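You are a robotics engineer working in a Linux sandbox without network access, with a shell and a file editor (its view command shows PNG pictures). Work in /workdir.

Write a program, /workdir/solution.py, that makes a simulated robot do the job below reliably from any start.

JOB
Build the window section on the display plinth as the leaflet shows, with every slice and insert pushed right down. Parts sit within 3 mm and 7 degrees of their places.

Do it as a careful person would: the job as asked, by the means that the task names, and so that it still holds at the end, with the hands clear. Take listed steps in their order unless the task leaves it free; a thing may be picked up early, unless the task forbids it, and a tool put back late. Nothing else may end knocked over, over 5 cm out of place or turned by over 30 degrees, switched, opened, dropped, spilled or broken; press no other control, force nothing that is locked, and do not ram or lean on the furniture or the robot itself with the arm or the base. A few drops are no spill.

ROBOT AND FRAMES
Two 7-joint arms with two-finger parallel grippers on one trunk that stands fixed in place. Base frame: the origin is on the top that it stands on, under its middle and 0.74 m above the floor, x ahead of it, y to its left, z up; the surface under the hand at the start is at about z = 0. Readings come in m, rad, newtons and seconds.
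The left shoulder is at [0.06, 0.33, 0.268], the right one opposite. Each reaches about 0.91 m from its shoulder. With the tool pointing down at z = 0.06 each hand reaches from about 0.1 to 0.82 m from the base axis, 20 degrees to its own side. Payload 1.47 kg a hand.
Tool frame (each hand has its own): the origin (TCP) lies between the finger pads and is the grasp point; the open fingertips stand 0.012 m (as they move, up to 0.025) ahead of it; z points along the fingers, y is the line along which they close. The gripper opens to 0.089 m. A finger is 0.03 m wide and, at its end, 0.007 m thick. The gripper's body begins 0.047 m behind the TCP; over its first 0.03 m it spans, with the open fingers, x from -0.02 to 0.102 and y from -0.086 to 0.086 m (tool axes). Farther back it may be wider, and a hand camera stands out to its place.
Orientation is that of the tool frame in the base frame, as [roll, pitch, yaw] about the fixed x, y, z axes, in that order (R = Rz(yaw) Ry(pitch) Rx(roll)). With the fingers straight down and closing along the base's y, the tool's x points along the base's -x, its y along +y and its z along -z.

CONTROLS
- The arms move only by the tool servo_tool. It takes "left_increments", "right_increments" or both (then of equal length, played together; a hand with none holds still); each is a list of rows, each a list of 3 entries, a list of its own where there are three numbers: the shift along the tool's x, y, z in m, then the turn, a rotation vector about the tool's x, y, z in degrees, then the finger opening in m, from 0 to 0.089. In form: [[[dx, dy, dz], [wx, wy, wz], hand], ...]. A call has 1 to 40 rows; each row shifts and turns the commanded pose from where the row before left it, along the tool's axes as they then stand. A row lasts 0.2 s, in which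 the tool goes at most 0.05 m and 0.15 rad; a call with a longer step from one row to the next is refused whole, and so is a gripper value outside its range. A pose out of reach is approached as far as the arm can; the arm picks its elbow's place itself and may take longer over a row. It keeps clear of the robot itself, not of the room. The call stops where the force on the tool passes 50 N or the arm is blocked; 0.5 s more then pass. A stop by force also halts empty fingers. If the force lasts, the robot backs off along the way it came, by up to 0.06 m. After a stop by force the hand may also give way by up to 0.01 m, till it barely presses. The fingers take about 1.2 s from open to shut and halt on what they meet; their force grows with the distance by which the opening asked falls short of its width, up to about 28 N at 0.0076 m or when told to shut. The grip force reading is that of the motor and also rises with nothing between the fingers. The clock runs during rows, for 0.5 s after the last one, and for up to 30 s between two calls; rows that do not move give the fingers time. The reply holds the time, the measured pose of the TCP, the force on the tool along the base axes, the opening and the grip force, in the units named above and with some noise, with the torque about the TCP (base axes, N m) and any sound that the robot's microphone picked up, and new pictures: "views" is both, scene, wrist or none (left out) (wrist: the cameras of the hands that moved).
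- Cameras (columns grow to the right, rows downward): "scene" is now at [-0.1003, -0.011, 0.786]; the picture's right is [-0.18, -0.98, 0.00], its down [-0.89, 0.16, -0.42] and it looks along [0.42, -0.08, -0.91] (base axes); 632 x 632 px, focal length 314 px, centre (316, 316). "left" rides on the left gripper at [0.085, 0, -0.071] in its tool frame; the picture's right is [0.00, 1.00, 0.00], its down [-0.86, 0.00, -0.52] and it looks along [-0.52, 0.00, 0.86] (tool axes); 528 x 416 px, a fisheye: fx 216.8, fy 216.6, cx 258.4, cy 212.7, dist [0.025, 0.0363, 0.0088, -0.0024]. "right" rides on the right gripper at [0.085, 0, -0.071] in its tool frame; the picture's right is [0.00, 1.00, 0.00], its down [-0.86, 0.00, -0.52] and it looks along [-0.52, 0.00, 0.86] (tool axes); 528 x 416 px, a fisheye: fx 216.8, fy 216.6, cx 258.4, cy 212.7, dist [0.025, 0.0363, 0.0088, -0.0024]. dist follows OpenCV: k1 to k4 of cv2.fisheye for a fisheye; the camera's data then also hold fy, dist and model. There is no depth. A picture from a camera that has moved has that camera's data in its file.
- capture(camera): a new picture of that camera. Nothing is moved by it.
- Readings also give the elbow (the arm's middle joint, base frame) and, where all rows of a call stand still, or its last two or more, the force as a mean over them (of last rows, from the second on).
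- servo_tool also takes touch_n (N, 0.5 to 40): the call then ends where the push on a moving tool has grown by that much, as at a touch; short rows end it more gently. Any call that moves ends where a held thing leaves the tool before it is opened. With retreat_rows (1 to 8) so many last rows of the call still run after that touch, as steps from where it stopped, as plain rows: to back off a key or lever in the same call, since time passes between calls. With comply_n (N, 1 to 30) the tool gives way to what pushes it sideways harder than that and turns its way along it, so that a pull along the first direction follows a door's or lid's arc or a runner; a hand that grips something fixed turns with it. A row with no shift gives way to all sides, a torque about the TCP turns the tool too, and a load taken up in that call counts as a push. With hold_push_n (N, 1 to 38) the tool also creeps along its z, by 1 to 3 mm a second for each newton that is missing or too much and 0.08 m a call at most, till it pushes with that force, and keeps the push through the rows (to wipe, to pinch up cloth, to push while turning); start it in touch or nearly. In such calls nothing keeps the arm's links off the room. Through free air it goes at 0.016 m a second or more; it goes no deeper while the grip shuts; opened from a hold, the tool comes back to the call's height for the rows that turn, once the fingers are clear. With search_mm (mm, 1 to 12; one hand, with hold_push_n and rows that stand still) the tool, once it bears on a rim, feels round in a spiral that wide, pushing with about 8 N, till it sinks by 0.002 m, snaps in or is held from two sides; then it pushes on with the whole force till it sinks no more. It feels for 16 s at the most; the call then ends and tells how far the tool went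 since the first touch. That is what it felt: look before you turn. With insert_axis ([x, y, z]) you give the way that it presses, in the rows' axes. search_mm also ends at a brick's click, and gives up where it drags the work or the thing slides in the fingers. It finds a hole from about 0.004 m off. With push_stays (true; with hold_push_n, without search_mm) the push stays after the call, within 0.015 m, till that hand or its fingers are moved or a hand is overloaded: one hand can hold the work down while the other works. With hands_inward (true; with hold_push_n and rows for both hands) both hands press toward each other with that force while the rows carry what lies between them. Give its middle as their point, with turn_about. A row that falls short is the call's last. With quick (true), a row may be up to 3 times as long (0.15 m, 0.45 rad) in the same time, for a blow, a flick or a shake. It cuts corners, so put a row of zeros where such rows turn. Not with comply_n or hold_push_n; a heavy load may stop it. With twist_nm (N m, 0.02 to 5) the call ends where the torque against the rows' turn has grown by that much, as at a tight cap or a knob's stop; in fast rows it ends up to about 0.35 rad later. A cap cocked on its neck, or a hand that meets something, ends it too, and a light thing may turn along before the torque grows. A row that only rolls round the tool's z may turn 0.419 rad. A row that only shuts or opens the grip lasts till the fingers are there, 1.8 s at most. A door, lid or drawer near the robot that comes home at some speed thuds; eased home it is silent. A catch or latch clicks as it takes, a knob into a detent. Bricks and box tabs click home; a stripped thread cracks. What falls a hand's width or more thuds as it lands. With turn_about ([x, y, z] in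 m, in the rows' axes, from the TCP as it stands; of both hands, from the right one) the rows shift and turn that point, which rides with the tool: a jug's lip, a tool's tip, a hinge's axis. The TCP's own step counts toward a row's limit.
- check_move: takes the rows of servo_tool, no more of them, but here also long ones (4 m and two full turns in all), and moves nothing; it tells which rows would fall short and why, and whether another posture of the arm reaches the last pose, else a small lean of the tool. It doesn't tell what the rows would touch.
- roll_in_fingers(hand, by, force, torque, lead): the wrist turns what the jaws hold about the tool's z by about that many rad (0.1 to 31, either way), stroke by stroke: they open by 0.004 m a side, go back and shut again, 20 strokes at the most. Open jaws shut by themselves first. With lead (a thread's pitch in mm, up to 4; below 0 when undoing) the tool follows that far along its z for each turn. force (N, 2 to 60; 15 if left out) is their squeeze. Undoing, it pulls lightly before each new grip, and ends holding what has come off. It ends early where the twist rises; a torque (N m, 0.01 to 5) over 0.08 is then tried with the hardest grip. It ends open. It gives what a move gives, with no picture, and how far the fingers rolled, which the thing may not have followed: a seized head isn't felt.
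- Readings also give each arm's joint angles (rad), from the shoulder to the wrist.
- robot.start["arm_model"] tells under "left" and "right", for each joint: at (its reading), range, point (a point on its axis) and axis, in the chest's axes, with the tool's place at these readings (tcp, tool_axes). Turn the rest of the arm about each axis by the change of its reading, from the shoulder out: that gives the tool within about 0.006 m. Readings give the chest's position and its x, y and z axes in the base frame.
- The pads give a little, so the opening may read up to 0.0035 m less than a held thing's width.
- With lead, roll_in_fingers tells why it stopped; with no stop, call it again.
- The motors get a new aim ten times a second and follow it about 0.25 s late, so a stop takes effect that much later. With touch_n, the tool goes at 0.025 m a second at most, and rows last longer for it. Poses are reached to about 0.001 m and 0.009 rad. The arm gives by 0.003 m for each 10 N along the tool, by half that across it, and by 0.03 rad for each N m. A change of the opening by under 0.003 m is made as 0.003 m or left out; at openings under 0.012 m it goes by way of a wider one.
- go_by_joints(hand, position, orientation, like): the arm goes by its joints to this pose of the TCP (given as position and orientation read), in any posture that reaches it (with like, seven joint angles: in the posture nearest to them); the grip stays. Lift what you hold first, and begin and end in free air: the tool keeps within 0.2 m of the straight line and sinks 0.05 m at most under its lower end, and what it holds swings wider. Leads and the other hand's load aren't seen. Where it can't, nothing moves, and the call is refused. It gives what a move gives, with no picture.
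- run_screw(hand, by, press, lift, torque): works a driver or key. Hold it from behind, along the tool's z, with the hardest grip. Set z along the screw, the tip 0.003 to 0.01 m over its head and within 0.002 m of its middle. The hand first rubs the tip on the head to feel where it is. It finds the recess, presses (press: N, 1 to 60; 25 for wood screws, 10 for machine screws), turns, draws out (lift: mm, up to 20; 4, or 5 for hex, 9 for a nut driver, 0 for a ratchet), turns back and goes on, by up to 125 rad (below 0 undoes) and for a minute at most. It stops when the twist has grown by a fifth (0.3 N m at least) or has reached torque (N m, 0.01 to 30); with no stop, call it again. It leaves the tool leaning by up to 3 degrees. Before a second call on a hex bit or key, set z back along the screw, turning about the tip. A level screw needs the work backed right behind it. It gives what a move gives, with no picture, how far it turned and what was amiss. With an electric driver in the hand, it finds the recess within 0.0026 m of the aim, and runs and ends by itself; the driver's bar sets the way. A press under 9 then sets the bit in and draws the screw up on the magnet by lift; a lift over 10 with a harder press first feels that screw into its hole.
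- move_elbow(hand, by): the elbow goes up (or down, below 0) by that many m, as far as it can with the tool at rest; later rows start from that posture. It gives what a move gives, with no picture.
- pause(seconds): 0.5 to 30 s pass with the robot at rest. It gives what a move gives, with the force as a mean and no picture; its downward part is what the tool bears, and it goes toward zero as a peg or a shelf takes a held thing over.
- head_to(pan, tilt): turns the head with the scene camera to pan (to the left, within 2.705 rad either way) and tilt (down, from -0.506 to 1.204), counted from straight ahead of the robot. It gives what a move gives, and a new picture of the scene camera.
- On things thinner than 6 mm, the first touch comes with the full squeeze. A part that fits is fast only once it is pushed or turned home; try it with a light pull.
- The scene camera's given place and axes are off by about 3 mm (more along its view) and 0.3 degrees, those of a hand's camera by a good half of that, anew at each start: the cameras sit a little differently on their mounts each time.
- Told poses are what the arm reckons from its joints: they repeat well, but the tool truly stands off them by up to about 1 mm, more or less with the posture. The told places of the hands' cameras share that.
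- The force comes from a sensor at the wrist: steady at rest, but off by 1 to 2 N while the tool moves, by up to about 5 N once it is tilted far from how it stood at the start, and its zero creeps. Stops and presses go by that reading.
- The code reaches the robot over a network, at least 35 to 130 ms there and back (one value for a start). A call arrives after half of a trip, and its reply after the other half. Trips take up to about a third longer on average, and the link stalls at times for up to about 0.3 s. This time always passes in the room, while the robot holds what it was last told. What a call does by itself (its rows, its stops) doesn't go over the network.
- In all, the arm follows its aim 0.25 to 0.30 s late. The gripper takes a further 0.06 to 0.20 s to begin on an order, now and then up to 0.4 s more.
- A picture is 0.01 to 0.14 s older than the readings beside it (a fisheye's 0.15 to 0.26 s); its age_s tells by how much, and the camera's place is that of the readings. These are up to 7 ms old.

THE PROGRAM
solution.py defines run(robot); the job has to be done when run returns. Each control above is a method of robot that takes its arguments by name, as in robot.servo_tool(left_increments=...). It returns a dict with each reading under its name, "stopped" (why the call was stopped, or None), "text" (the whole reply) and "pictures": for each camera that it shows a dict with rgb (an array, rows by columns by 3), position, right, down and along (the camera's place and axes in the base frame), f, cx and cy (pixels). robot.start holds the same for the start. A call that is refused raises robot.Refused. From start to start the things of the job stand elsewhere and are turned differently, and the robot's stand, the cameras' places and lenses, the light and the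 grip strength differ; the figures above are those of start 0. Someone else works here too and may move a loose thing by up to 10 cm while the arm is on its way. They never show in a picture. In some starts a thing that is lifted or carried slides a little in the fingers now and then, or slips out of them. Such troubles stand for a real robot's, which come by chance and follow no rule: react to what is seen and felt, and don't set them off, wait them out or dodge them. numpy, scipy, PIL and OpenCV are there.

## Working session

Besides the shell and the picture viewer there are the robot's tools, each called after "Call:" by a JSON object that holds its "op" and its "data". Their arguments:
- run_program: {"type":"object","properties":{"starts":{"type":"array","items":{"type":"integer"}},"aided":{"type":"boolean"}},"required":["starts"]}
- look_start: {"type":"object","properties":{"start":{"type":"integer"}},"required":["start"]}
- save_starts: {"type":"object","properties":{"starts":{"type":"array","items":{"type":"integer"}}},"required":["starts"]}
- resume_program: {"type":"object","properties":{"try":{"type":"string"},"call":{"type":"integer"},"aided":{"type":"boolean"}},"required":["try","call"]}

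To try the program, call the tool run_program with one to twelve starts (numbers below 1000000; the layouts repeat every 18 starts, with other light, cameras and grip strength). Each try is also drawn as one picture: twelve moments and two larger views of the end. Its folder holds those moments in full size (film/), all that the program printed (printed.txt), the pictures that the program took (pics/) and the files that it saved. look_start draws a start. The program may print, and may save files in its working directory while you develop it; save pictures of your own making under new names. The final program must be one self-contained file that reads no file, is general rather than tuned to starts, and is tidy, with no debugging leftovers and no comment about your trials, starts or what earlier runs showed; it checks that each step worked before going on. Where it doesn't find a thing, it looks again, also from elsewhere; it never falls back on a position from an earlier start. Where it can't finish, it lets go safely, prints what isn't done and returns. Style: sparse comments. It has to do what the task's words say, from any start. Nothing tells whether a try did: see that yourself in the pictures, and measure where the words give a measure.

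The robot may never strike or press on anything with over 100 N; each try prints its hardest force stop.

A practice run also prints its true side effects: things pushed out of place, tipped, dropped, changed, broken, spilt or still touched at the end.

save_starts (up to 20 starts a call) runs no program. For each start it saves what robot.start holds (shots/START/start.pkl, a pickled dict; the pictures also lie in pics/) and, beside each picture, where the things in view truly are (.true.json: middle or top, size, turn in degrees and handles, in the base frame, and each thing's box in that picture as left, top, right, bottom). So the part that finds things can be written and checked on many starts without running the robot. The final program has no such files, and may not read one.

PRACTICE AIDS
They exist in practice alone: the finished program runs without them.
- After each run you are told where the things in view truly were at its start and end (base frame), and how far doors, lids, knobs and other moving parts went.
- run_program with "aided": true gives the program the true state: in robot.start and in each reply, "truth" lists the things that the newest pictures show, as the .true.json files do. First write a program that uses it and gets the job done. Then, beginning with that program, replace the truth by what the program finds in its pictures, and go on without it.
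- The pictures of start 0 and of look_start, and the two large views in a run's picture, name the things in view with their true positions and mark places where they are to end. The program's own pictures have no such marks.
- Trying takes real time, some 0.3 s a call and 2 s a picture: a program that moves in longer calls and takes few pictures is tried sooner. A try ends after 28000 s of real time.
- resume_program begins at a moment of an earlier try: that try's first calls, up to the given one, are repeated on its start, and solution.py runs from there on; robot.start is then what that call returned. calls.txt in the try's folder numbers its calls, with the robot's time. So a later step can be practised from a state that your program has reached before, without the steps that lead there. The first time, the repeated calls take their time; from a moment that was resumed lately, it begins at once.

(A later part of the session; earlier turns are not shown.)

```bash
cd /workdir/dev; cat core.py parts.py
```

```text
import collections
import copy
import functools
import itertools
import math

import cv2
import numpy as np
from scipy import ndimage, signal
from scipy.spatial.transform import Rotation

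MM = 1e-3
DEG = math.pi / 180
EX, EY, EZ = np.eye(3)


# ---------------------------------------------------------------- poses

def rot(vec):
    return Rotation.from_rotvec(np.asarray(vec, float)).as_matrix()


def rotvec(R):
    return Rotation.from_matrix(R).as_rotvec()


def pose(p=(0, 0, 0), R=None):
    T = np.eye(4)
    T[:3, 3] = p
    if R is not None:
        T[:3, :3] = R
    return T


def flat(x, y, yaw=0.0, z=0.0):
    return pose((x, y, z), rot(EZ * yaw))


def inv(T):
    return pose(-T[:3, :3].T @ T[:3, 3], T[:3, :3].T)


def apply(T, P):
    return np.asarray(P, float) @ T[:3, :3].T + T[:3, 3]


def shifted(T, d):
    return pose(T[:3, 3] + d, T[:3, :3])


def raised(T, by):
    return shifted(T, EZ * by)


def yaw_of(T):
    return math.atan2(T[1, 0], T[0, 0])


def wrap(a, period=2 * math.pi):
    return (a + period / 2) % period - period / 2


def unit(v):
    return v / (np.linalg.norm(v, axis=-1, keepdims=True) + 1e-12)


def corners(box):
    return np.array([[x, y, z] for x in box[:, 0] for y in box[:, 1] for z in box[:, 2]])


def grid(lo, hi, cell, z=0.0):
    X, Y = np.meshgrid(np.arange(lo[0], hi[0], cell), np.arange(lo[1], hi[1], cell))
    return np.stack([X, Y, np.full_like(X, z)], -1)


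def rectangle(x0, x1, y0, y1):
    return [(x0, y0), (x1, y0), (x1, y1), (x0, y1)]


# ---------------------------------------------------------------- shapes (sizes in mm)

OUTLINE, RIM, HOLE, CREASE = range(4)


class Shape:
    """Edges to match in pictures and boxes that fill the thing, in its own frame (origin under its middle)."""

    def __init__(self, height, colour, turns=1):
        self.height, self.colour, self.turns = height * MM, colour, turns
        self.edges, self.boxes, self.rests = [], [], [np.eye(4)]

    def box(self, x0, x1, y0, y1, z0=0, z1=None):
        z1 = self.height / MM if z1 is None else z1
        self.boxes.append(np.array([[x0, y0, z0], [x1, y1, z1]]) * MM)
        return self

    def rim(self, polygon, kind=RIM, skip=(), foot=False):
        """Anticlockwise border of the bright top face, and with foot that of the opposite face too."""
        for z, normal in [(self.height / MM, EZ), (0, -EZ)][:1 + foot]:
            P = np.array([(x, y, z) for x, y in polygon]) * MM
            for i, (a, b) in enumerate(zip(P, np.roll(P, -1, 0))):
                if i not in skip:
                    self.edges.append((a, b, normal, unit(np.cross(b - a, EZ)) * (-1 if kind == HOLE else 1), kind))
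        return self

    def loft(self, rings, skip=(), top=True):
        """Outline edges of the solid through anticlockwise rings, given as (polygon, z) from the foot up."""
        L = [np.array([(x, y, z) for x, y in polygon]) * MM for polygon, z in rings]
        n = len(L[0])
        N = [unit(np.cross(np.roll(a, -1, 0) - a, b - a)) for a, b in zip(L, L[1:])]
        faces = [np.tile(-EZ, (n, 1))] + N + [np.tile(EZ, (n, 1))]
        for k, ring in enumerate(L):
            for i in range(n):
                if (top or k < len(N)) and (k > 0 or i not in skip):
                    self.edges.append((ring[i], ring[(i + 1) % n], faces[k][i], faces[k + 1][i], OUTLINE))
                if k < len(N) and np.cross(N[k][i - 1], N[k][i])[2] > 0 and i not in skip and (i - 1) % n not in skip:
                    self.edges.append((ring[i], L[k + 1][i], N[k][i - 1], N[k][i], OUTLINE))
        return self

    def strip(self, a, b):
        """The borders of a band that runs up a side between two points, given in anticlockwise order."""
        a, b = np.array([(*a, 0), (*b, 0)]) * MM
        up, along = EZ * self.height, unit(b - a)
        for start, end, outward in [(a, a + up, -along), (b, b + up, along), (a, b, -EZ)]:
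            self.edges.append((start, end, np.cross(along, EZ), outward, CREASE))
        return self

    def lies_on(self, *sides):
        """Add the poses in which it lies on a side, given by two of its corners in anticlockwise order."""
        for a, b in np.array(sides) * MM:
            down = unit(np.cross(np.r_[b - a, 0], EZ))
            R = np.array([EZ, np.cross(-down, EZ), -down])
            self.rests.append(pose((-self.height / 2, 0, a @ down[:2]), R))
        return self

    def sample(self, spacing=1.5 * MM, margin=0.8 * MM):
        rows = []
        for edge, (a, b, n1, n2, kind) in enumerate(self.edges):
            length = np.linalg.norm(b - a)
            t = (b - a) / length
            n = max(1, int((length - 2 * margin) / spacing))
            for s in margin + (np.arange(n) + 0.5) / n * (length - 2 * margin):
                rows.append([*(a + t * s), *t, *n1, *n2, kind, edge])
        rows = np.array(rows)
        self.points, self.tangent, self.n1, self.n2 = (rows[:, 3 * i:3 * i + 3] for i in range(4))
        self.kind, self.edge = rows[:, 12:].T.astype(int)
        return self

    def shaded(self):
        """The same with no face taken for bright, as in the shade of the fingers."""
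        shape = copy.copy(self)
        shape.kind = np.where(self.kind == RIM, CREASE, self.kind)
        return shape

    def middle(self, T):
        return apply(T, (0, 0, self.height / 2))


# ---------------------------------------------------------------- pictures

MAT = np.array([-0.08, -0.07])
GAMMA = 2.2


def chroma(rgb):
    r, g, b = np.moveaxis(np.log(rgb + 6.0), -1, 0)
    return r - g, b - g


def likeness(rgb, colour):
    """How much each pixel has the named colour, from 0 to 1; white and steel are what differs from the mat."""
    r, b = chroma(rgb)
    if colour == 'red':
        m = (r - np.maximum(b, 0) - 0.3) / 0.26
    elif colour == 'yellow':
        m = np.min([(-b - 2.7 * r) / 0.15, (-b - 0.2) / 0.12, (r + 0.06) / 0.06], 0)
    elif colour == 'green':
        m = (-np.maximum(r, b) - 0.13) / 0.08
    elif colour == 'blue':
        m = (b - r - 0.3) / 0.3
    elif colour == 'wood':
        m = np.minimum(r - 0.06, -b - 0.14) / 0.1
    else:
        r, b = r - MAT[0], b - MAT[1]
        m = 0.4 + np.maximum(r + b, 2 * np.abs(r - b) - 0.16) / 0.2
    return np.clip(m, 0, 1)


class Camera:
    """What has been learnt of a camera: how it truly sits on its mount, and its colour cast."""

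    def __init__(self):
        self.mount, self.gain = np.eye(4), None


class View:
    def __init__(self, picture, camera, hand=None):
        self.camera, self.blockers = camera, [hand] if hand else []
        axes = Rotation.from_matrix(np.column_stack([picture[k] for k in ('right', 'down', 'along')])).as_matrix()
        self.told = pose(picture['position'], axes)
        self.focal = np.array([picture['f'], picture.get('fy', picture['f'])])
        self.centre = np.array([picture['cx'], picture['cy']])
        self.dist = picture.get('dist')
        self.rgb = picture['rgb'].astype(np.float32)
        self.valid = np.pad(np.ones(np.subtract(self.rgb.shape[:2], 8), np.float32), 4)
        if hand:
            down, right = np.indices(self.valid.shape) - self.centre[::-1, None, None]
            self.valid *= (np.hypot(right, down) < 255) & (down < 132)
        if camera.gain is None:
            camera.gain = self.balance()
        self.rgb *= camera.gain
        self.light = self.rgb ** GAMMA

    @property
    def T(self):
        return self.told @ self.camera.mount

    def balance(self):
        """Gains that give the bench's mat its usual colour."""
        uv = self.project(grid((0.1, -0.55), (0.6, 0.5), 5 * MM).reshape(-1, 3))
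        uv = uv[self.read(self.clear, uv)[:, 0] > 0.99]
        seen = np.column_stack(chroma(self.read(cv2.GaussianBlur(self.rgb, (0, 0), 1.5), uv)))
        mat = np.median(seen, 0)
        for _ in range(3):
            mat = np.median(seen[np.argsort(np.linalg.norm(seen - mat, axis=1))[:len(seen) // 2]], 0)
        return np.exp(np.insert(MAT - mat, 1, 0)).astype(np.float32)

    def project(self, P):
        c = apply(inv(self.T), P)
        if self.dist is None:
            return c[..., :2] / np.maximum(c[..., 2:], 1e-3) * self.focal + self.centre
        r = np.hypot(c[..., 0], c[..., 1]) + 1e-12
        a = np.minimum(np.arctan2(r, c[..., 2]), 1.5)
        k, s = self.dist, a * a
        a = a * (1 + s * (k[0] + s * (k[1] + s * (k[2] + s * k[3]))))
        return c[..., :2] * (a / r)[..., None] * self.focal + self.centre

    def sees(self, P):
        """The share of the points that are in the picture and not behind the hand."""
        return self.read(self.clear, self.project(P)).mean()

    def clear(self):
        """The pixels that show the room and not the hand."""
        mask = self.valid.copy()
        for T, boxes in self.blockers:
            for box in boxes:
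                hull = cv2.convexHull(self.project(apply(T, corners(box))).round().astype(np.int32))
                cv2.fillConvexPoly(mask, hull, 0.0)
        return cv2.erode(mask, np.ones((5, 5)))

    @staticmethod
    def read(image, uv):
        return np.stack([ndimage.map_coordinates(c, [uv[..., 1], uv[..., 0]], order=1)
                         for c in np.moveaxis(np.atleast_3d(image), -1, 0)], -1)


def hidden(P, eye, T, boxes, grow):
    """Whether the boxes of a thing at T stand between the points and the eye."""
    Ti = inv(T)
    o = apply(Ti, P)
    d = apply(Ti, eye) - o
    d[np.abs(d) < 1e-9] = 1e-9
    out = np.zeros(len(P), bool)
    for lo, hi in boxes:
        a, b = (lo - grow - o) / d, (hi + grow - o) / d
        near, far = np.minimum(a, b).max(1), np.maximum(a, b).min(1)
        out |= (near < far) & (far > 0.01) & (near < 1)
    return out


def measure(view, shape, T, reach, blockers=()):
    """For each visible model point: its say, its place, px per m of shift, px to the edge seen, how clear that is.

    The points of one edge err together, so each has the less say the more of them there are."""
    R, eye = T[:3, :3], view.T[:3, 3]
    P = apply(T, shape.points)
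    n1, n2 = shape.n1 @ R.T, shape.n2 @ R.T
    ray = unit(eye - P)
    f1, f2 = (n1 * ray).sum(1), (n2 * ray).sum(1)
    rim = shape.kind != OUTLINE
    bright = (shape.kind == HOLE) | (shape.kind == RIM) & (n1[:, 2] > 0.4)
    keep = np.where(rim, f1 > 0.1, f1 * f2 < 0)
    keep &= rim | ~hidden(P, eye, T, shape.boxes, -1.3 * MM)
    for Tb, boxes in [*view.blockers, *blockers]:
        keep &= ~hidden(P, eye, Tb, boxes, 0.5 * MM)
    uv = view.project(P)
    keep &= view.read(view.valid, uv)[:, 0] > 0.99
    index = np.flatnonzero(keep)
    P, uv, rim, bright = P[index], uv[index], rim[index], bright[index]
    J = np.stack([view.project(P + 1e-5 * e) - uv for e in np.eye(3)], -1) / 1e-5
    t = unit(np.einsum('nij,nj->ni', J, shape.tangent[index] @ R.T))
    n = t[:, ::-1] * [1, -1]
    outward = np.where(rim[:, None], n2[index], n1[index] + n2[index])
    n *= np.sign(np.einsum('ni,nij,nj->n', n, J, outward))[:, None]
    g = np.einsum('ni,nij->nj', n, J)

    s = np.arange(-math.ceil(reach) - 3, math.ceil(reach) + 3.1, 0.5)
    line = uv[:, None] + n[:, None] * s[:, None]
    light = sum(view.read(view.light, line + t[:, None] * k) for k in (-1, 0, 1)) / 3
    profile = light ** (1 / GAMMA)

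    def steepness(values):
        slope = ndimage.gaussian_filter1d(values, 1.0, axis=1, order=1) * 2
        return np.where(bright[:, None], np.maximum(-slope.mean(2), 0), np.sqrt((slope ** 2).mean(2)))

    strength, true = steepness(profile), steepness(light)
    score = strength / (strength + 12)
    if shape.colour not in ('white', 'steel'):
        like = likeness(profile, shape.colour)
        inner, outer = np.roll(like, 3, 1), np.roll(like, -3, 1)
        plain = 0.0 if shape.colour == 'red' or reach > 5 else 0.55
        score = score * (plain + (1 - plain) * np.where(rim[:, None], inner, np.clip(inner - outer, -1, 1)))
    peak = (strength >= np.roll(strength, 1, 1)) & (strength > np.roll(strength, -1, 1)) & (np.abs(s) <= reach)
    score = np.where(peak & (strength > 2.5), score, 0)
    best = np.clip(np.argmax(score * np.exp(-0.7 * (s / reach) ** 2), 1), 3, len(s) - 4)
    rows = np.arange(len(P))
    at = best - 2 + np.argmax([true[rows, best + k] for k in range(-2, 3)], 0)
    a, b, c = (true[rows, at + k] for k in (-1, 0, 1))
    d = s[at] + 0.25 * np.clip((a - c) / np.minimum(a - 2 * b + c, -1e-6), -1, 1)
    edge = shape.edge[index]
    return 1 / (1 + 0.1 * np.bincount(edge)[edge]), P, g, d, score[rows, best]


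# ---------------------------------------------------------------- the things of the job

def profile(height, outer, holes, boxes, gaskets=()):
    shape = Shape(height, 'white').rim(outer, foot=True).loft([(outer, 0), (outer, height)], skip=gaskets, top=False)
    for hole in holes:
        shape.rim(hole, HOLE, foot=True)
    for box in boxes:
        shape.box(*box)
    hull = cv2.convexHull(np.array(outer, np.float32))[:, 0].astype(float)
    for a, b in zip(hull, np.roll(hull, -1, 0)):
        if np.linalg.norm(b - a) > 12 and a @ (b - a) < 0 < b @ (b - a):
            shape.lies_on((a, b))
    shape.rests.append(pose((0, 0, height * MM), rot(EX * math.pi)))
    return shape.sample()


def bar(width, depth, height, colour, bevel, wall=None):
    def ring(k):
        return rectangle(k - width / 2, width / 2 - k, k - depth / 2, depth / 2 - k)

    shape = Shape(height, colour, turns=4 if width == depth else 2)
    shape.loft([(ring(bevel), 0), (ring(0), 3), (ring(0), height - 3), (ring(bevel), height)])
    if wall:
        shape.rim(ring(wall), HOLE, foot=True)
    sides = [ring(0)[k:k + 2] for k, length in enumerate((width, depth)) if length > 10]
    return shape.lies_on(*sides[:4 // shape.turns]).box(-width / 2, width / 2, -depth / 2, depth / 2).sample()


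def glazing_unit():
    outer = rectangle(-35, 35, -14, 14)
    shape = Shape(75, 'white').rim(rectangle(-35, 35, 10, 14), foot=True).rim(rectangle(-35, 35, -14, -10), foot=True)
    shape.rim(rectangle(-30, -22, -10, 10), skip=(0, 2), foot=True).loft([(outer, 0), (outer, 75)], top=False)
    shape.strip((-35, 10), (-35, -10)).strip((-22, -10), (-22, 10))
    return shape.lies_on(outer[:2], outer[2:]).box(-35, 35, -14, 14).sample()


def plinth_pegs():
    shape = Shape(30, 'red')
    for x0, x1, y0, y1 in [(-103.25, -82.25, -35, -9), (-74.25, -27.25, -3, 9.5), (-12.2, 28.8, -17, -6.5),
                           (36.6, 44.8, -67.45, -52.05), (77, 107.75, -42.45, -23.5)]:
        foot, top = rectangle(x0, x1, y0, y1), rectangle(x0 + 2.5, x1 - 2.5, y0 + 2.5, y1 - 2.5)
        shape.loft([(foot, 18), (foot, 26.2), (top, 30)]).rim(top).box(x0, x1, y0, y1, 18, 27)
    return shape.box(109.5, 115.5, -47, -19, 18, 31).sample()


SHAPES = {
    'cill': profile(
        40, [(-11.5, -64.5), (16.5, -64.5), (16.5, 5.5), (10.5, 5.5), (-0.6, 61.3), (-2.6, 64.5), (-16.4, 64.5),
             (-16.4, 60.4), (-11.5, 59.5)],
        [rectangle(-8.5, 13.5, -61.5, -45.5), rectangle(-8.5, 13.5, -43, -16), rectangle(-8.5, 13.5, -13.5, 2.5),
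         [(-8.5, 5.5), (7.5, 5.5), (3, 28.5), (-8.5, 28.5)], [(-8.5, 31), (2.4, 31), (-2.8, 57.5), (-8.5, 57.5)]],
        [(-11.5, 16.5, -64.5, 5.5), (-11.5, 8, 5.5, 33), (-11.5, 2.5, 33, 64.5), (-16.5, -11.5, 59.5, 64.5)]),
    'frame': profile(
        50, [(-37, -35), (17, -35), (17, 21), (37, 21), (37, 27), (29, 35), (-37, 35)],
        [rectangle(-34, 14, 18.5, 32), rectangle(-34, -20.5, -16, 16), rectangle(-18, 14, -16, 16),
         rectangle(-34, 14, -32, -18.5), [(17, 24), (34, 24), (34, 26), (28, 32), (17, 32)]],
        [(-37, 17, -35, 35), (17, 35, 21, 33)], gaskets=(2,)),
    'sash': profile(
        60, [(-39, -34), (23, -34), (23, 20), (43, 20), (43, 25), (34, 34), (-25, 34), (-25, -22), (-43, -22),
             (-43, -30)],
        [rectangle(-22, 20, 19.5, 31), rectangle(-22, 20, -16, 17), rectangle(-22, 20, -31, -18.5),
         rectangle(-39.4, -25, -31, -25), [(23, 23), (40, 23), (40, 24), (33, 31), (23, 31)]],
        [(-25, 23, -34, 34), (23, 41, 20, 32), (-42, -25, -34, -22)], gaskets=(2, 7)),
    'square steel': bar(31, 31, 74, 'steel', 1.2, wall=1.8),
    'wide steel': bar(41, 32, 84, 'steel', 1.2, wall=1.8),
    'yellow foam': bar(47, 12, 70, 'yellow', 1.4),
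    'green foam': bar(41, 11.5, 80, 'green', 1.4),
    'glazing': glazing_unit(),
    'bridge': bar(5, 28, 94, 'blue', 1.5),
    'bead': profile(90, [(-10, -11.2), (5, -11.2), (10, -2.2), (10, 11.2), (-10, 11.2)],
                    [rectangle(-7, 2.1, -8.2, 8.2)], [(-10, 10, -11.2, 11.2)]).strip((9.7, 12), (3.2, 12)).sample(),
    'plinth': plinth_pegs(),
    'holder': bar(124, 62, 22, 'wood', 0.1),
    'leaflet': Shape(0, 'white').rim(rectangle(-210, 210, 0, 300)).box(-210, 210, 0, 300, -100, 0).sample(8 * MM),
}
DECK, SLOT = 18 * MM, 5 * MM
SLAB = [np.array([[-x, -y, 0], [x, y, z]]) * MM for x, y, z in [(125, 90, 18), (88, 107, 12), (141, 63, 12)]]
SLOPE = pose(R=rot(EX * 62 * DEG))
SLOTS = {'yellow foam': flat(-42 * MM, 0, 90 * DEG, SLOT), 'green foam': flat(0, 0, 90 * DEG, SLOT),
         'bridge': flat(40 * MM, 0, 0, SLOT)}

# The leaflet's steps in order: what locates the part, and its place on that (mm).
SEATS = {
    'cill': ('plinth', -95.25, 7.5),
    'frame': ('plinth', -40.75, -22.0),
    'sash': ('plinth', 9.3, -37.0),
    'square steel': ('frame', -2.0, 0.0),
    'wide steel': ('sash', -1.0, 0.5),
    'yellow foam': ('frame', -10.0, -25.25),
    'green foam': ('sash', -1.0, -24.75),
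    'glazing': ('plinth', 74.0, -33.0),
    'bridge': ('plinth', 35.7, -33.0),
    'bead': ('plinth', 43.15, -59.75),
}
```

```bash
cd /workdir/dev; cat vision.py
```

```text
# ---------------------------------------------------------------- finding things

IN_HAND = [0.5 * MM, 0.3 * MM, 2 * MM, 0.3 * DEG, 2 * DEG, 0.3 * DEG]


def weigh(d, w, reach):
    return w / (1 + (d / (0.35 * reach)) ** 2) ** 2 / 0.6 ** 2


def fit(views, shape, T, sigma, reaches=(5, 3, 2, 1.5), frame=None, blockers=()):
    """Pose near T that matches the pictures, with the share of edges seen there and their number.

    sigma is the doubt in T: three shifts and three turns along and about the axes of frame."""
    frame = pose(T[:3, 3]) if frame is None else frame
    A, pivot = frame[:3, :3], frame[:3, 3]
    prior, x, moved = 1 / np.asarray(sigma) ** 2, np.zeros(6), T
    for reach in reaches:
        say, P, g, d, w = (np.concatenate(k) for k in zip(*(measure(v, shape, moved, reach, blockers) for v in views)))
        if len(d) < 12:
            return T, 0.0, 0
        J = np.hstack([g @ A, np.cross(P - pivot - A @ x[:3], g) @ A])
        step = np.zeros(6)
        for scale in (2.0, 1.4, 1.0):
            W = say * weigh(d - J @ step, w, reach * scale)
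            step = np.linalg.solve(J.T @ (J * W[:, None]) + np.diag(prior), J.T @ (W * d) - prior * x)
        x += step
        moved = frame @ pose(x[:3], rot(x[3:])) @ inv(frame) @ T
    agree = np.minimum(w / 0.45, 1) * np.exp(-((d - J @ step) / 0.8) ** 2)
    return moved, float(agree.mean()), len(d)


def slide(down, tilt, forward=0.0):
    return pose((forward, 0, down), rot(EY * tilt))


def in_hand(view, shape, tool, held, blockers):
    """The part's pose in the tool's frame; it was held there last, and may have slid down or swung since."""
    best, shape = (0.35, held), shape.shaded()
    for down, tilt in [(0, 0), *itertools.product((2, 5, 8), (-6, -3, 0, 3, 6))]:
        guess = tool @ slide(down * MM, tilt * DEG) @ held
        T, share, _ = fit([view], shape, guess, IN_HAND, (3, 2, 1.5), tool, blockers)
        best = max(best, (share + 0.06 * (down == 0), inv(tool) @ T), key=lambda found: found[0])
    return best[1]


def edge_on(view, shape, tool, held):
    """As in_hand for a thin part: its corners must explain the sharp steps in the strip between the fingers."""
    eye, angles = apply(inv(tool), view.T[:3, 3]), np.arange(15, 85, 0.1) * DEG
    strip = eye * (1, 0, 1) + 0.11 * np.column_stack([-np.cos(angles), 0 * angles, np.sin(angles)])
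    light = sum(view.read(view.light, view.project(apply(tool, strip + EY * k * MM))) for k in (-0.3, 0.3)) / 2
    slope, true = (np.linalg.norm(ndimage.gaussian_filter1d(values, 1.5, 0, 1), axis=1)
                   for values in (light ** (1 / GAMMA), light))
    peaks, about = signal.find_peaks(slope, prominence=1.0, wlen=15)
    steps = angles[[k - 2 + np.argmax(true[k - 2:k + 3]) if k > 1 else k for k in peaks]]
    sharp = about['prominences'] / (about['prominences'] + 4)

    P, R = apply(held, shape.points), held[:3, :3]
    facing = np.maximum(*((normal @ R.T * (eye - P)).sum(1) for normal in (shape.n1, shape.n2))) > 0
    x, _, z = P[facing & (np.abs(shape.tangent @ R[1]) > 0.9) & (np.abs(P[:, 1]) < 1.2 * MM)].T
    slides = np.mgrid[-3:10:0.3, -10:10:0.2, -1:1.1:0.5].reshape(3, -1, 1)
    down, tilt, forward = slides * np.array([MM, DEG, MM])[:, None, None]
    seen = np.arctan2(z * np.cos(tilt) - x * np.sin(tilt) + down - eye[2],
                      eye[0] - x * np.cos(tilt) - z * np.sin(tilt) - forward)
    met = np.exp(-(np.abs(seen[..., None] - steps).min(1) / (0.35 * DEG)) ** 2)
    inside = (steps > seen.min(1, keepdims=True)) & (steps < seen.max(1, keepdims=True))
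    far = (slides[..., 0].T ** 2) @ [1, 2, 10]
    score = (met - inside * (1 - met)) @ sharp + 0.3 * np.exp(-far / 8) - far / 300
    k = np.argmax(score)
    return slide(down[k, 0], tilt[k, 0], forward[k, 0]) @ held


def calibrate(views, T):
    """Fit the views' shared camera mount, in place, together with the plinth's pose."""
    mount, shape = views[0].camera.mount, SHAPES['plinth']
    prior = 1 / np.array([3 * MM] * 3 + [0.3 * DEG] * 3 + [0.02, 0.02, 0.1 * MM, 0.02 * DEG, 0.02 * DEG, 0.1]) ** 2
    x = np.zeros(12)
    x[:6] = np.r_[mount[:3, 3], rotvec(mount[:3, :3])]
    for reach in (9, 7, 5, 3, 2, 1.5, 1.5):
        H, b = np.diag(prior), -prior * x
        for v in views:
            say, P, g, d, w = measure(v, shape, T, reach)
            W, C = say * weigh(d, w, reach), v.T
            J = np.hstack([-g @ C[:3, :3], -np.cross(P - C[:3, 3], g) @ C[:3, :3], g, np.cross(P - T[:3, 3], g)])
            H, b = H + J.T @ (J * W[:, None]), b + J.T @ (W * d)
        step = np.linalg.solve(H, b)
        x += step
        mount[:] = pose(x[:3], rot(x[3:6]))
        T = pose(T[:3, 3] + step[6:9], rot(step[9:]) @ T[:3, :3])
    return T


def plan_view(views, colour, levels, lo, hi, cell):
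    """Over each cell of the bench: how far the colour fills all levels, or with no colour the slope of brightness."""
    P = np.stack([grid(lo, hi, cell, z) for z in levels])
    total, weight = 0, 0
    for v in views:
        maps = v.project(P).astype(np.float32)

        def seen(image):
            return np.min([cv2.remap(image, uv, None, cv2.INTER_LINEAR) for uv in maps], 0)

        ray = v.T[:3, 3] - P[-1]
        w = (seen(v.clear) * ray[..., 2] / np.linalg.norm(ray, axis=-1) ** 3 * v.focal[0] ** 2)[..., None]
        if colour:
            value = seen(likeness(cv2.GaussianBlur(v.rgb, (0, 0), 0.7), colour))[..., None]
        else:
            image = cv2.GaussianBlur(seen(v.rgb.mean(2)), (0, 0), 0.7 * MM / cell)
            g = np.stack(np.gradient(image, cell / MM)[::-1], -1)
            value = g / np.sqrt((g ** 2).sum(-1, keepdims=True) + 5.0 ** 2)
        total, weight = total + value * w, weight + w
    return (total / (weight + 2e4)).astype(np.float32)


def footprint(things, origin, size, cell):
    mask = np.zeros(size, np.uint8)
    for T, boxes in things:
        for box in boxes:
            at = (apply(T, corners(box))[:, :2] - origin) / cell
            cv2.fillConvexPoly(mask, cv2.convexHull((at * 16).round().astype(np.int32)), 1, shift=4)
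    return mask


def stamps(shape, T, half, cell, filled):
    """The patterns that plan_view shows of the shape at T: its footprint against each side, or its top's edges."""
    if filled:
        mask = footprint([(T, shape.boxes)], -half * cell, (2 * half + 1, 2 * half + 1), cell)
        gap = ndimage.distance_transform_edt(1 - mask) * cell
        y, x = np.indices(mask.shape) - half
        quarter = (np.arctan2(y, x) - math.atan2(T[1, :3].sum(), T[0, :3].sum())) // (math.pi / 2) % 4
        sides = [(gap > 1.6 * MM) & (gap < 6.1 * MM) & (quarter == k) for k in range(4)]
        return [(mask / mask.sum() - side / max(side.sum(), 1)).astype(np.float32) for side in sides]
    top = (shape.kind != OUTLINE) & (shape.n1 @ T[2, :3] > 0.9)
    inward, at = -shape.n2[top] @ T[:2, :3].T, apply(T, shape.points[top])[:, :2] / cell + half
    out, corner = np.zeros((2 * half + 1, 2 * half + 1, 2), np.float32), np.floor(at).astype(int)
    for step in ((0, 0), (0, 1), (1, 0), (1, 1)):
        k = corner + step
        np.add.at(out, (k[:, 1], k[:, 0]), inward * np.prod(1 - np.abs(at - k), axis=1)[:, None])
    return [out / int(top.sum())]


def candidates(views, shape, rest, lo, hi, taken=(), cell=1.5 * MM, count=4):
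    """The likeliest poses of the shape, turned and shifted from rest, in a rectangle of the bench."""
    P, upright = apply(rest, shape.points), abs(rest[2, 2]) > 0.9
    radius, foot, top = np.linalg.norm(P[:, :2], axis=1).max(), P[:, 2].min(), P[:, 2].max()
    half = int((radius + 7 * MM) / cell) + 1
    filled = shape.colour not in ('white', 'steel') or not upright
    if upright and shape.colour in ('yellow', 'green', 'blue'):
        foot = 0.024
    levels = foot + (top - foot) * np.array([0.1, 0.5, 0.9] if filled else [1.0])
    field = plan_view(views, filled and shape.colour, levels, np.add(lo, -half * cell), np.add(hi, half * cell), cell)
    span = 2 * math.pi / (shape.turns if upright else 2)
    yaws = np.linspace(0, span, math.ceil(span / min(10 * DEG, 2.2 * cell / radius)), endpoint=False)
    best, turn = -1.0, 0.0
    for yaw in yaws:
        patterns = stamps(shape, flat(0, 0, yaw) @ rest, half, cell, filled)
        score = np.sort([cv2.matchTemplate(field, p, cv2.TM_CCORR) for p in patterns], 0)[:2].mean(0)
        best, turn = np.maximum(best, score), np.where(score > best, yaw, turn)
    best[footprint(taken, lo, best.shape, cell) > 0] = -1
    found = []
    for _ in range(count):
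        i, j = np.unravel_index(np.argmax(best), best.shape)
        found.append((float(best[i, j]), flat(lo[0] + j * cell, lo[1] + i * cell, turn[i, j]) @ rest))
        cv2.circle(best, (int(j), int(i)), int(0.02 / cell), -1.0, -1)
    return found


def leaflet_in(view):
    """The pose in which the leaflet's border best parts light from dark."""
    shape, shifts = SHAPES['leaflet'], grid((0.25, -0.45), (0.75, 0.3), 0.012).reshape(-1, 1, 3)
    image, found = cv2.GaussianBlur(view.rgb.min(2), (0, 0), 1.5), []
    for yaw in np.arange(-114, -65, 4) * DEG:
        T = flat(0, 0, yaw) @ SLOPE
        inner, outer = (view.read(image, view.project(apply(T, (shape.points + shape.n2 * k)[::4]) + shifts))
                        for k in (-8 * MM, 10 * MM))
        score = np.clip(inner - outer, -20, 50).mean((1, 2))
        found.append((score.max(), shifted(T, shifts[np.argmax(score), 0])))
    return max(found, key=lambda f: f[0])[1]
```

```bash
cd /workdir/dev; cat arm.py plan.py
```

```text
# ---------------------------------------------------------------- the arms

DOWN = np.diag([-1.0, 1.0, -1.0])
WIDEST = 0.089
BODY = [np.array(b) for b in ([[-0.022, -0.086, -0.08], [0.022, 0.086, -0.05]],
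                              [[-0.022, -0.036, -0.11], [0.104, 0.036, -0.047]],
                              [[-0.05, -0.05, -0.3], [0.05, 0.05, -0.08]])]


def tool_at(p, yaw=0.0, lean=0.0):
    """The tool pointing down; a positive lean lowers the camera's side."""
    return pose(p, rot(EZ * yaw) @ rot(-EY * lean) @ DOWN)


def heading(T):
    return math.atan2(-T[0, 1], T[1, 1])


def tip_ahead(gap):
    """The fingers swing on 55 mm links, so their tips advance as they close."""
    return math.sqrt(0.055 ** 2 - (gap / 2 - 0.009) ** 2) - 0.030


def finger_boxes(gap):
    tip, y = tip_ahead(gap), gap / 2
    boxes = []
    for x, y0, y1, z0, z1 in [(0.015, y, y + 0.008, tip - 0.032, tip), (0.016, y, y + 0.02, tip - 0.048, tip - 0.032),
                              (0.02, y, y + 0.042, -0.08, tip - 0.048)]:
        boxes += [np.array([[-x, y0, z0], [x, y1, z1]]), np.array([[-x, -y1, z0], [x, -y0, z1]])]
    return boxes


def hand_boxes(gap):
    return finger_boxes(gap) + BODY


def solids(things):
    """Middles, axes and half sizes of the boxes of things given as (pose, boxes)."""
    rows = [(apply(T, box.mean(0)), T[:3, :3].T, (box[1] - box[0]) / 2) for T, boxes in things for box in boxes]
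    return [np.array(column) for column in zip(*rows)]


def clearance(first, second):
    """A lower bound on the distance between two sets of solids, below zero where they overlap."""
    (a, A, ha), (b, B, hb) = first, second
    A, B = np.broadcast_arrays(A[:, None], B[None])
    across = np.cross(A[:, :, :, None], B[:, :, None]).reshape(len(a), len(b), 9, 3)
    axes = unit(np.concatenate([A, B, across + 1e-6 * EZ], 2))
    apart = np.abs(np.einsum('ijkx,ijx->ijk', axes, b[None] - a[:, None]))
    apart -= np.einsum('ijkn,in->ijk', np.abs(axes @ A.swapaxes(2, 3)), ha)
    apart -= np.einsum('ijkn,jn->ijk', np.abs(axes @ B.swapaxes(2, 3)), hb)
    return float(apart.max(2).min())


def legs(start, stops, shift, turn, ease=False):
    """Poses along stops given as (pose, unwrapped heading), at most shift and turn apart."""
    out = []
    for (A, a), (B, b) in zip([start, *stops], stops):
        Sa, Sb = rot(-EZ * a) @ A[:3, :3], rot(-EZ * b) @ B[:3, :3]
        swing, d = rotvec(Sa.T @ Sb), B[:3, 3] - A[:3, 3]
        n = max(1, math.ceil(np.linalg.norm(d) / shift), math.ceil((abs(b - a) + np.linalg.norm(swing)) / turn))
        steps = np.array([0.5] + [1.0] * (n - 1) + [0.5]) if ease and n > 1 else np.ones(n)
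        for s in np.cumsum(steps) / steps.sum():
            out.append(pose(A[:3, 3] + d * s, rot(EZ * (a + (b - a) * s)) @ Sa @ rot(swing * s)))
    return out


class Arm:
    """One arm; aim is its commanded pose and turn the unwrapped heading of that."""

    def __init__(self, robot, side, state):
        self.robot, self.side, self.state = robot, side, state
        self.sign = 1 if side == 'left' else -1
        self.camera, self.plinth, self.zero = Camera(), None, np.zeros(6)
        self.opening = self.gap
        self.aim = self.T
        self.turn = heading(self.aim)

    def reading(self, name):
        return self.state[f'{self.side}_{name}']

    @property
    def T(self):
        return pose(self.reading('position'), Rotation.from_euler('xyz', self.reading('orientation')).as_matrix())

    @property
    def gap(self):
        return self.reading('finger_gap')

    @property
    def wrench(self):
        return np.r_[self.reading('contact_force'), self.reading('torque')] - self.zero

    def tare(self):
        self.send([self.aim] * 3)
        self.zero += self.wrench

    def near(self, T):
        return T, self.turn + wrap(heading(T) - self.turn)

    def rows(self, poses):
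        rows = []
        for A, B in zip([self.aim, *poses], poses):
            step = inv(A) @ B
            rows.append([step[:3, 3].tolist(), (rotvec(step[:3, :3]) / DEG).tolist(), float(self.opening)])
        return {f'{self.side}_increments': rows}

    def reaches(self, stops):
        poses = legs((self.aim, self.turn), stops, 0.12, 0.6)
        if len(poses) > 40:
            poses = legs((self.aim, self.turn), stops, 0.5, 1.5)
        try:
            return 'short' not in self.robot.check_move(**self.rows(poses))['text']
        except self.robot.Refused:
            return False

    def send(self, poses, **options):
        """Play the poses; tells whether the tool got there unhindered."""
        self.state.update(self.robot.servo_tool(**self.rows(poses), **{'views': 'none', **options}))
        passed = min(range(len(poses)), key=lambda k: np.linalg.norm((poses[k] - self.T) @ [0.1, 0, 0, 1]))
        give = (5 + 0.8 * np.linalg.norm(self.wrench[:3])) * MM
        arrived = not self.state['stopped'] and np.linalg.norm(self.T[:3, 3] - poses[-1][:3, 3]) < give
        for T in poses if arrived else poses[:passed + 1]:
            self.turn += wrap(heading(T) - self.turn)
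        self.aim = poses[-1]
        if not arrived:
            self.aim, self.turn = self.near(self.T)
        return arrived

    def follow(self, stops, speed=1.0, **options):
        poses = legs((self.aim, self.turn), stops, 0.045 * speed, 0.14 * min(1.0, 1.3 * speed), ease=True)
        return all(self.send(poses[k:k + 40], **options) for k in range(0, len(poses), 40))

    def move(self, T, speed=1.0, **options):
        return self.follow([self.near(T)], speed, **options)

    def settle(self, T, speed=0.5):
        """Move to T in free air and take out what is left of the error, down to the arm's own steps."""
        for _ in range(3):
            if not self.move(T, speed):
                return False
            shift, twist = self.T[:3, 3] - T[:3, 3], rotvec(self.T[:3, :3] @ T[:3, :3].T)
            shift, twist = shift * (np.abs(shift) > 0.65 * MM), twist * (np.abs(twist) > 0.4 * DEG)
            if not shift.any() and not twist.any():
                break
            self.aim = pose(T[:3, 3] + shift, rot(twist) @ T[:3, :3])
        return True

    def creep(self, goal):
        """Step down to goal, steering against the arm's give and yielding to side forces.

        Yields the height left, the force and the torque after each step."""
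        slack, force, stride = np.zeros(2), np.zeros(3), 3 * MM
        for _ in range(70):
            step = goal[:3, 3] - self.T[:3, 3]
            if step[2] > -0.5 * MM:
                break
            if force[2] > 2:
                slack = np.clip(slack + 0.5 * (force[:2] * 0.25 * MM - step[:2] - slack), -2.5 * MM, 2.5 * MM)
                step[:2] = 0.8 * (step[:2] + slack) + force[:2] * 0.12 * MM
            else:
                step[:2] = (step[:2] + slack) * (np.abs(step[:2] + slack) > 0.55 * MM)
            step[2] = np.clip(step[2], -stride, -1 * MM)
            end = shifted(self.aim, step)
            if not self.send([shifted(self.aim, step / 2)] + [end] * 3):
                break
            before, (force, torque) = force, np.split(self.wrench, 2)
            stride = 4.5 * MM if force[2] > 8 and abs(force[2] - before[2]) < 1.5 else 2.5 * MM
            yield self.T[2, 3] - goal[2, 3], force, torque

    def relax(self):
        """Take the load off by letting the aim come to where the tool is."""
        self.move(self.T, 0.1)

    def rise(self, by):
        T = raised(self.aim, by)
        any(self.move(T, 0.3) for _ in range(3))

    def grip(self, opening):
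        self.opening = float(np.clip(opening, 0, WIDEST))
        self.send([self.aim])

    def look(self):
        self.send([self.aim], views='wrist')
        return View(self.state['pictures'][self.side], self.camera, (self.T, finger_boxes(self.gap)))

    def home(self):
        """Take the parking place in the usual posture, from which the wrist can turn either way."""
        self.move(raised(self.aim, max(0, 0.36 - self.aim[2, 3])))
        T = tool_at((0.30, self.sign * 0.52, 0.36), self.sign * math.pi / 2)
        angles = Rotation.from_matrix(T[:3, :3]).as_euler('xyz').tolist()
        self.state.update(self.robot.go_by_joints(hand=self.side, position=T[:3, 3].tolist(), orientation=angles,
                                                  like=[0.35, -0.8, -0.7, 2.3, -0.55, 1.5, -1.7]))
        self.aim = self.T
        self.turn = heading(self.aim)


# ---------------------------------------------------------------- planning

# Where the fingers take each part: pad middle x, y, closing direction (degrees), width, depth of the tips, opening.
GRIPS = {
    'cill': [(2.5, -13, 0, 28, 22, 20), (2.5, -42, 0, 28, 22, 20)],
    'frame': [(-10, 0, 90, 70, 22, 62), (-10, -4, 0, 54, 22, 46)],
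    'sash': [(4, 0, 90, 68, 22, 60), (-1, -1, 0, 48, 22, 40)],
    'square steel': [(0, 0, 90, 31, 20, 0), (0, 0, 0, 31, 20, 0)],
    'wide steel': [(0, 0, 90, 32, 20, 0), (0, 0, 0, 41, 20, 0)],
    'yellow foam': [(0, 0, 90, 12, 20, 0)],
    'green foam': [(0, 0, 90, 11.5, 20, 0)],
    'glazing': [(-3, 0, 90, 28, 22, 25), (0, 0, 0, 70, 22, 67)],
    'bridge': [(0, 0, 0, 5, 16, 0)],
    'bead': [(0, -6, 0, 20, 16, 12), (-2, 0.5, 90, 23, 20, 15)],
}
EDGE_GRIPS = {'yellow foam': [(0, 0, 0, 47, 20, 39)], 'green foam': [(0, 0, 0, 41, 20, 33)],
              'bridge': [(0, 0, 90, 28, 16, 0)]}
BENCH = (np.eye(4), [np.array([[-1, -1, -0.1], [1, 1, 0]])])
POSTS = [(flat(x, y, k * math.pi / 4), [np.array([[-r, -0.42 * r, 0], [r, 0.42 * r, top]])]) for k in range(4)
         for x, y, r, top in [(0, 0, 0.045, 0.9), (0.06, 0.33, 0.06, 0.35), (0.06, -0.33, 0.06, 0.35)]]
POST_SOLIDS = solids(POSTS)


def heights(T, boxes):
    z = [apply(T, corners(box))[:, 2] for box in boxes]
    return np.min(z), np.max(z)


def upright(T):
    return T[2, 2] > math.cos(12 * DEG)


def posture(arm, T):
    """T with its heading wound into the wrist's range, and how awkward it is for the arm."""
    wrist = (T[:3, 3] - 0.247 * T[:3, 2])[:2]
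    own, other = wrist - (0.06, arm.sign * 0.33), wrist - (0.06, -arm.sign * 0.33)
    middle = arm.sign * 2.85 + 0.7 * math.atan2(own[1], own[0])
    off = wrap(heading(T) - middle)
    tight = [0.2 - np.hypot(*own), np.hypot(*own) - 0.6, 0.13 - np.hypot(*wrist), 0.3 - np.hypot(*other)]
    lean = np.interp(math.atan2(-T[2, 0], -T[2, 2]) / DEG, [-70, -60, -45, -30, -15, 0, 15, 30, 50, 60],
                     [99, 2.5, 1.3, 0.7, 0.3, 0, 0.7, 2.0, 2.5, 99])
    cost = (off / math.pi) ** 6 + 25 * sum(max(0, t) for t in tight) + lean + 8 * T[2, 1] ** 2
    return (T, middle + off), cost


def routes(start, goal, room, cruise, load=()):
    """Clear ways from start to goal, both (pose, heading), that go up over everything on the bench."""
    def body(T):
        return [(T, hand_boxes(0.06))] + [(T @ held, boxes) for held, boxes in load]

    def above(T, turn):
        return raised(T, max(0, cruise - min(heights(*thing)[0] for thing in body(T)))), turn

    def clear(T):
        return clearance(solids(body(T)), room) > 6 * MM and not (load and clearance(solids(body(T)[1:]), POST_SOLIDS) < 0)

    def cramped(T):
        x, y = (T[:3, 3] - 0.247 * T[:3, 2])[:2]
        return min(np.hypot(x - 0.06, abs(y) - 0.33), np.hypot(T[0, 3] - 0.06, abs(T[1, 3]) - 0.33), x + 0.08) < 0.2

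    a, b = above(*start), above(*goal)
    ways = [[b], *([(pose((x, T[1, 3], T[2, 3] + z), T[:3, :3]), turn) for T, turn in (a, b)] + [b]
                   for x, z in [(0.32, 0), (0.26, 0), (0.26, 0.12)])]
    if np.hypot(*(a[0] - b[0])[:2, 3]) + 0.1 * abs(a[1] - b[1]) > 0.13 and any(map(cramped, legs(a, [b], 0.04, 0.4))):
        ways = ways[1:] + ways[:1]
    for stops in ways:
        if all(map(clear, legs(a, stops, 0.03, 0.25))):
            yield [a, *stops, goal]


class Grasp:
    """A way to hold a part: G is the tool's pose in the part's frame."""

    def __init__(self, shape, grip, flip, lean, fallen):
        x, y, direction, width, depth, opening = grip
        self.shape, self.width, self.opening = shape, width * MM, opening * MM
        self.wide = min(WIDEST, self.width + 16 * MM)
        G = tool_at((x * MM, y * MM, 0), (direction - 90 + flip) * DEG, lean * DEG)
        G = G @ pose((0, 0, 0.01 - tip_ahead(self.width)))
        tips = shape.height - (depth + (24 if fallen else 8) * abs(math.sin(lean * DEG))) * MM
        self.G = raised(G, tips - heights(G, finger_boxes(self.width))[0])

    def room(self, T, others):
        return min(clearance(solids([(T @ self.G, hand_boxes(gap))]), others) for gap in (self.width, self.wide))

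    def back_off(self, T, others):
        """Hold a fallen part higher up, as far as the bench and its neighbours demand."""
        for _ in range(30):
            if self.room(T, others) > 1.2 * MM:
                break
            self.G = inv(T) @ raised(T @ self.G, 1 * MM)

    def holds(self):
        """Whether the pads meet the part and nothing else of the hand does."""
        part = solids([(np.eye(4), self.shape.boxes)])
        pad = np.array([[-0.015, -0.05, tip_ahead(self.width) - 0.03], [0.015, 0.05, tip_ahead(self.width)]])
        return (clearance(solids([(self.G, BODY)]), part) > 3 * MM and clearance(solids([(self.G, [pad])]), part) < -2.5 * MM
                and clearance(solids([(self.G, finger_boxes(self.wide))]), part) > 0)

    def over(self, T):
        """The tool's pose with the whole hand clear above the part at T."""
        return raised(T @ self.G, heights(T, self.shape.boxes)[1] + 0.015 - heights(T @ self.G, hand_boxes(self.wide))[0])

    def short(self, T, others):
        """How far above T the part has to be let go for the fingers to stay clear."""
        for lift in np.arange(0, 31) * MM:
            if clearance(solids([(raised(T @ self.G, lift), hand_boxes(self.width + 4 * MM))]), others) > 1 * MM:
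                return lift
        return None
```

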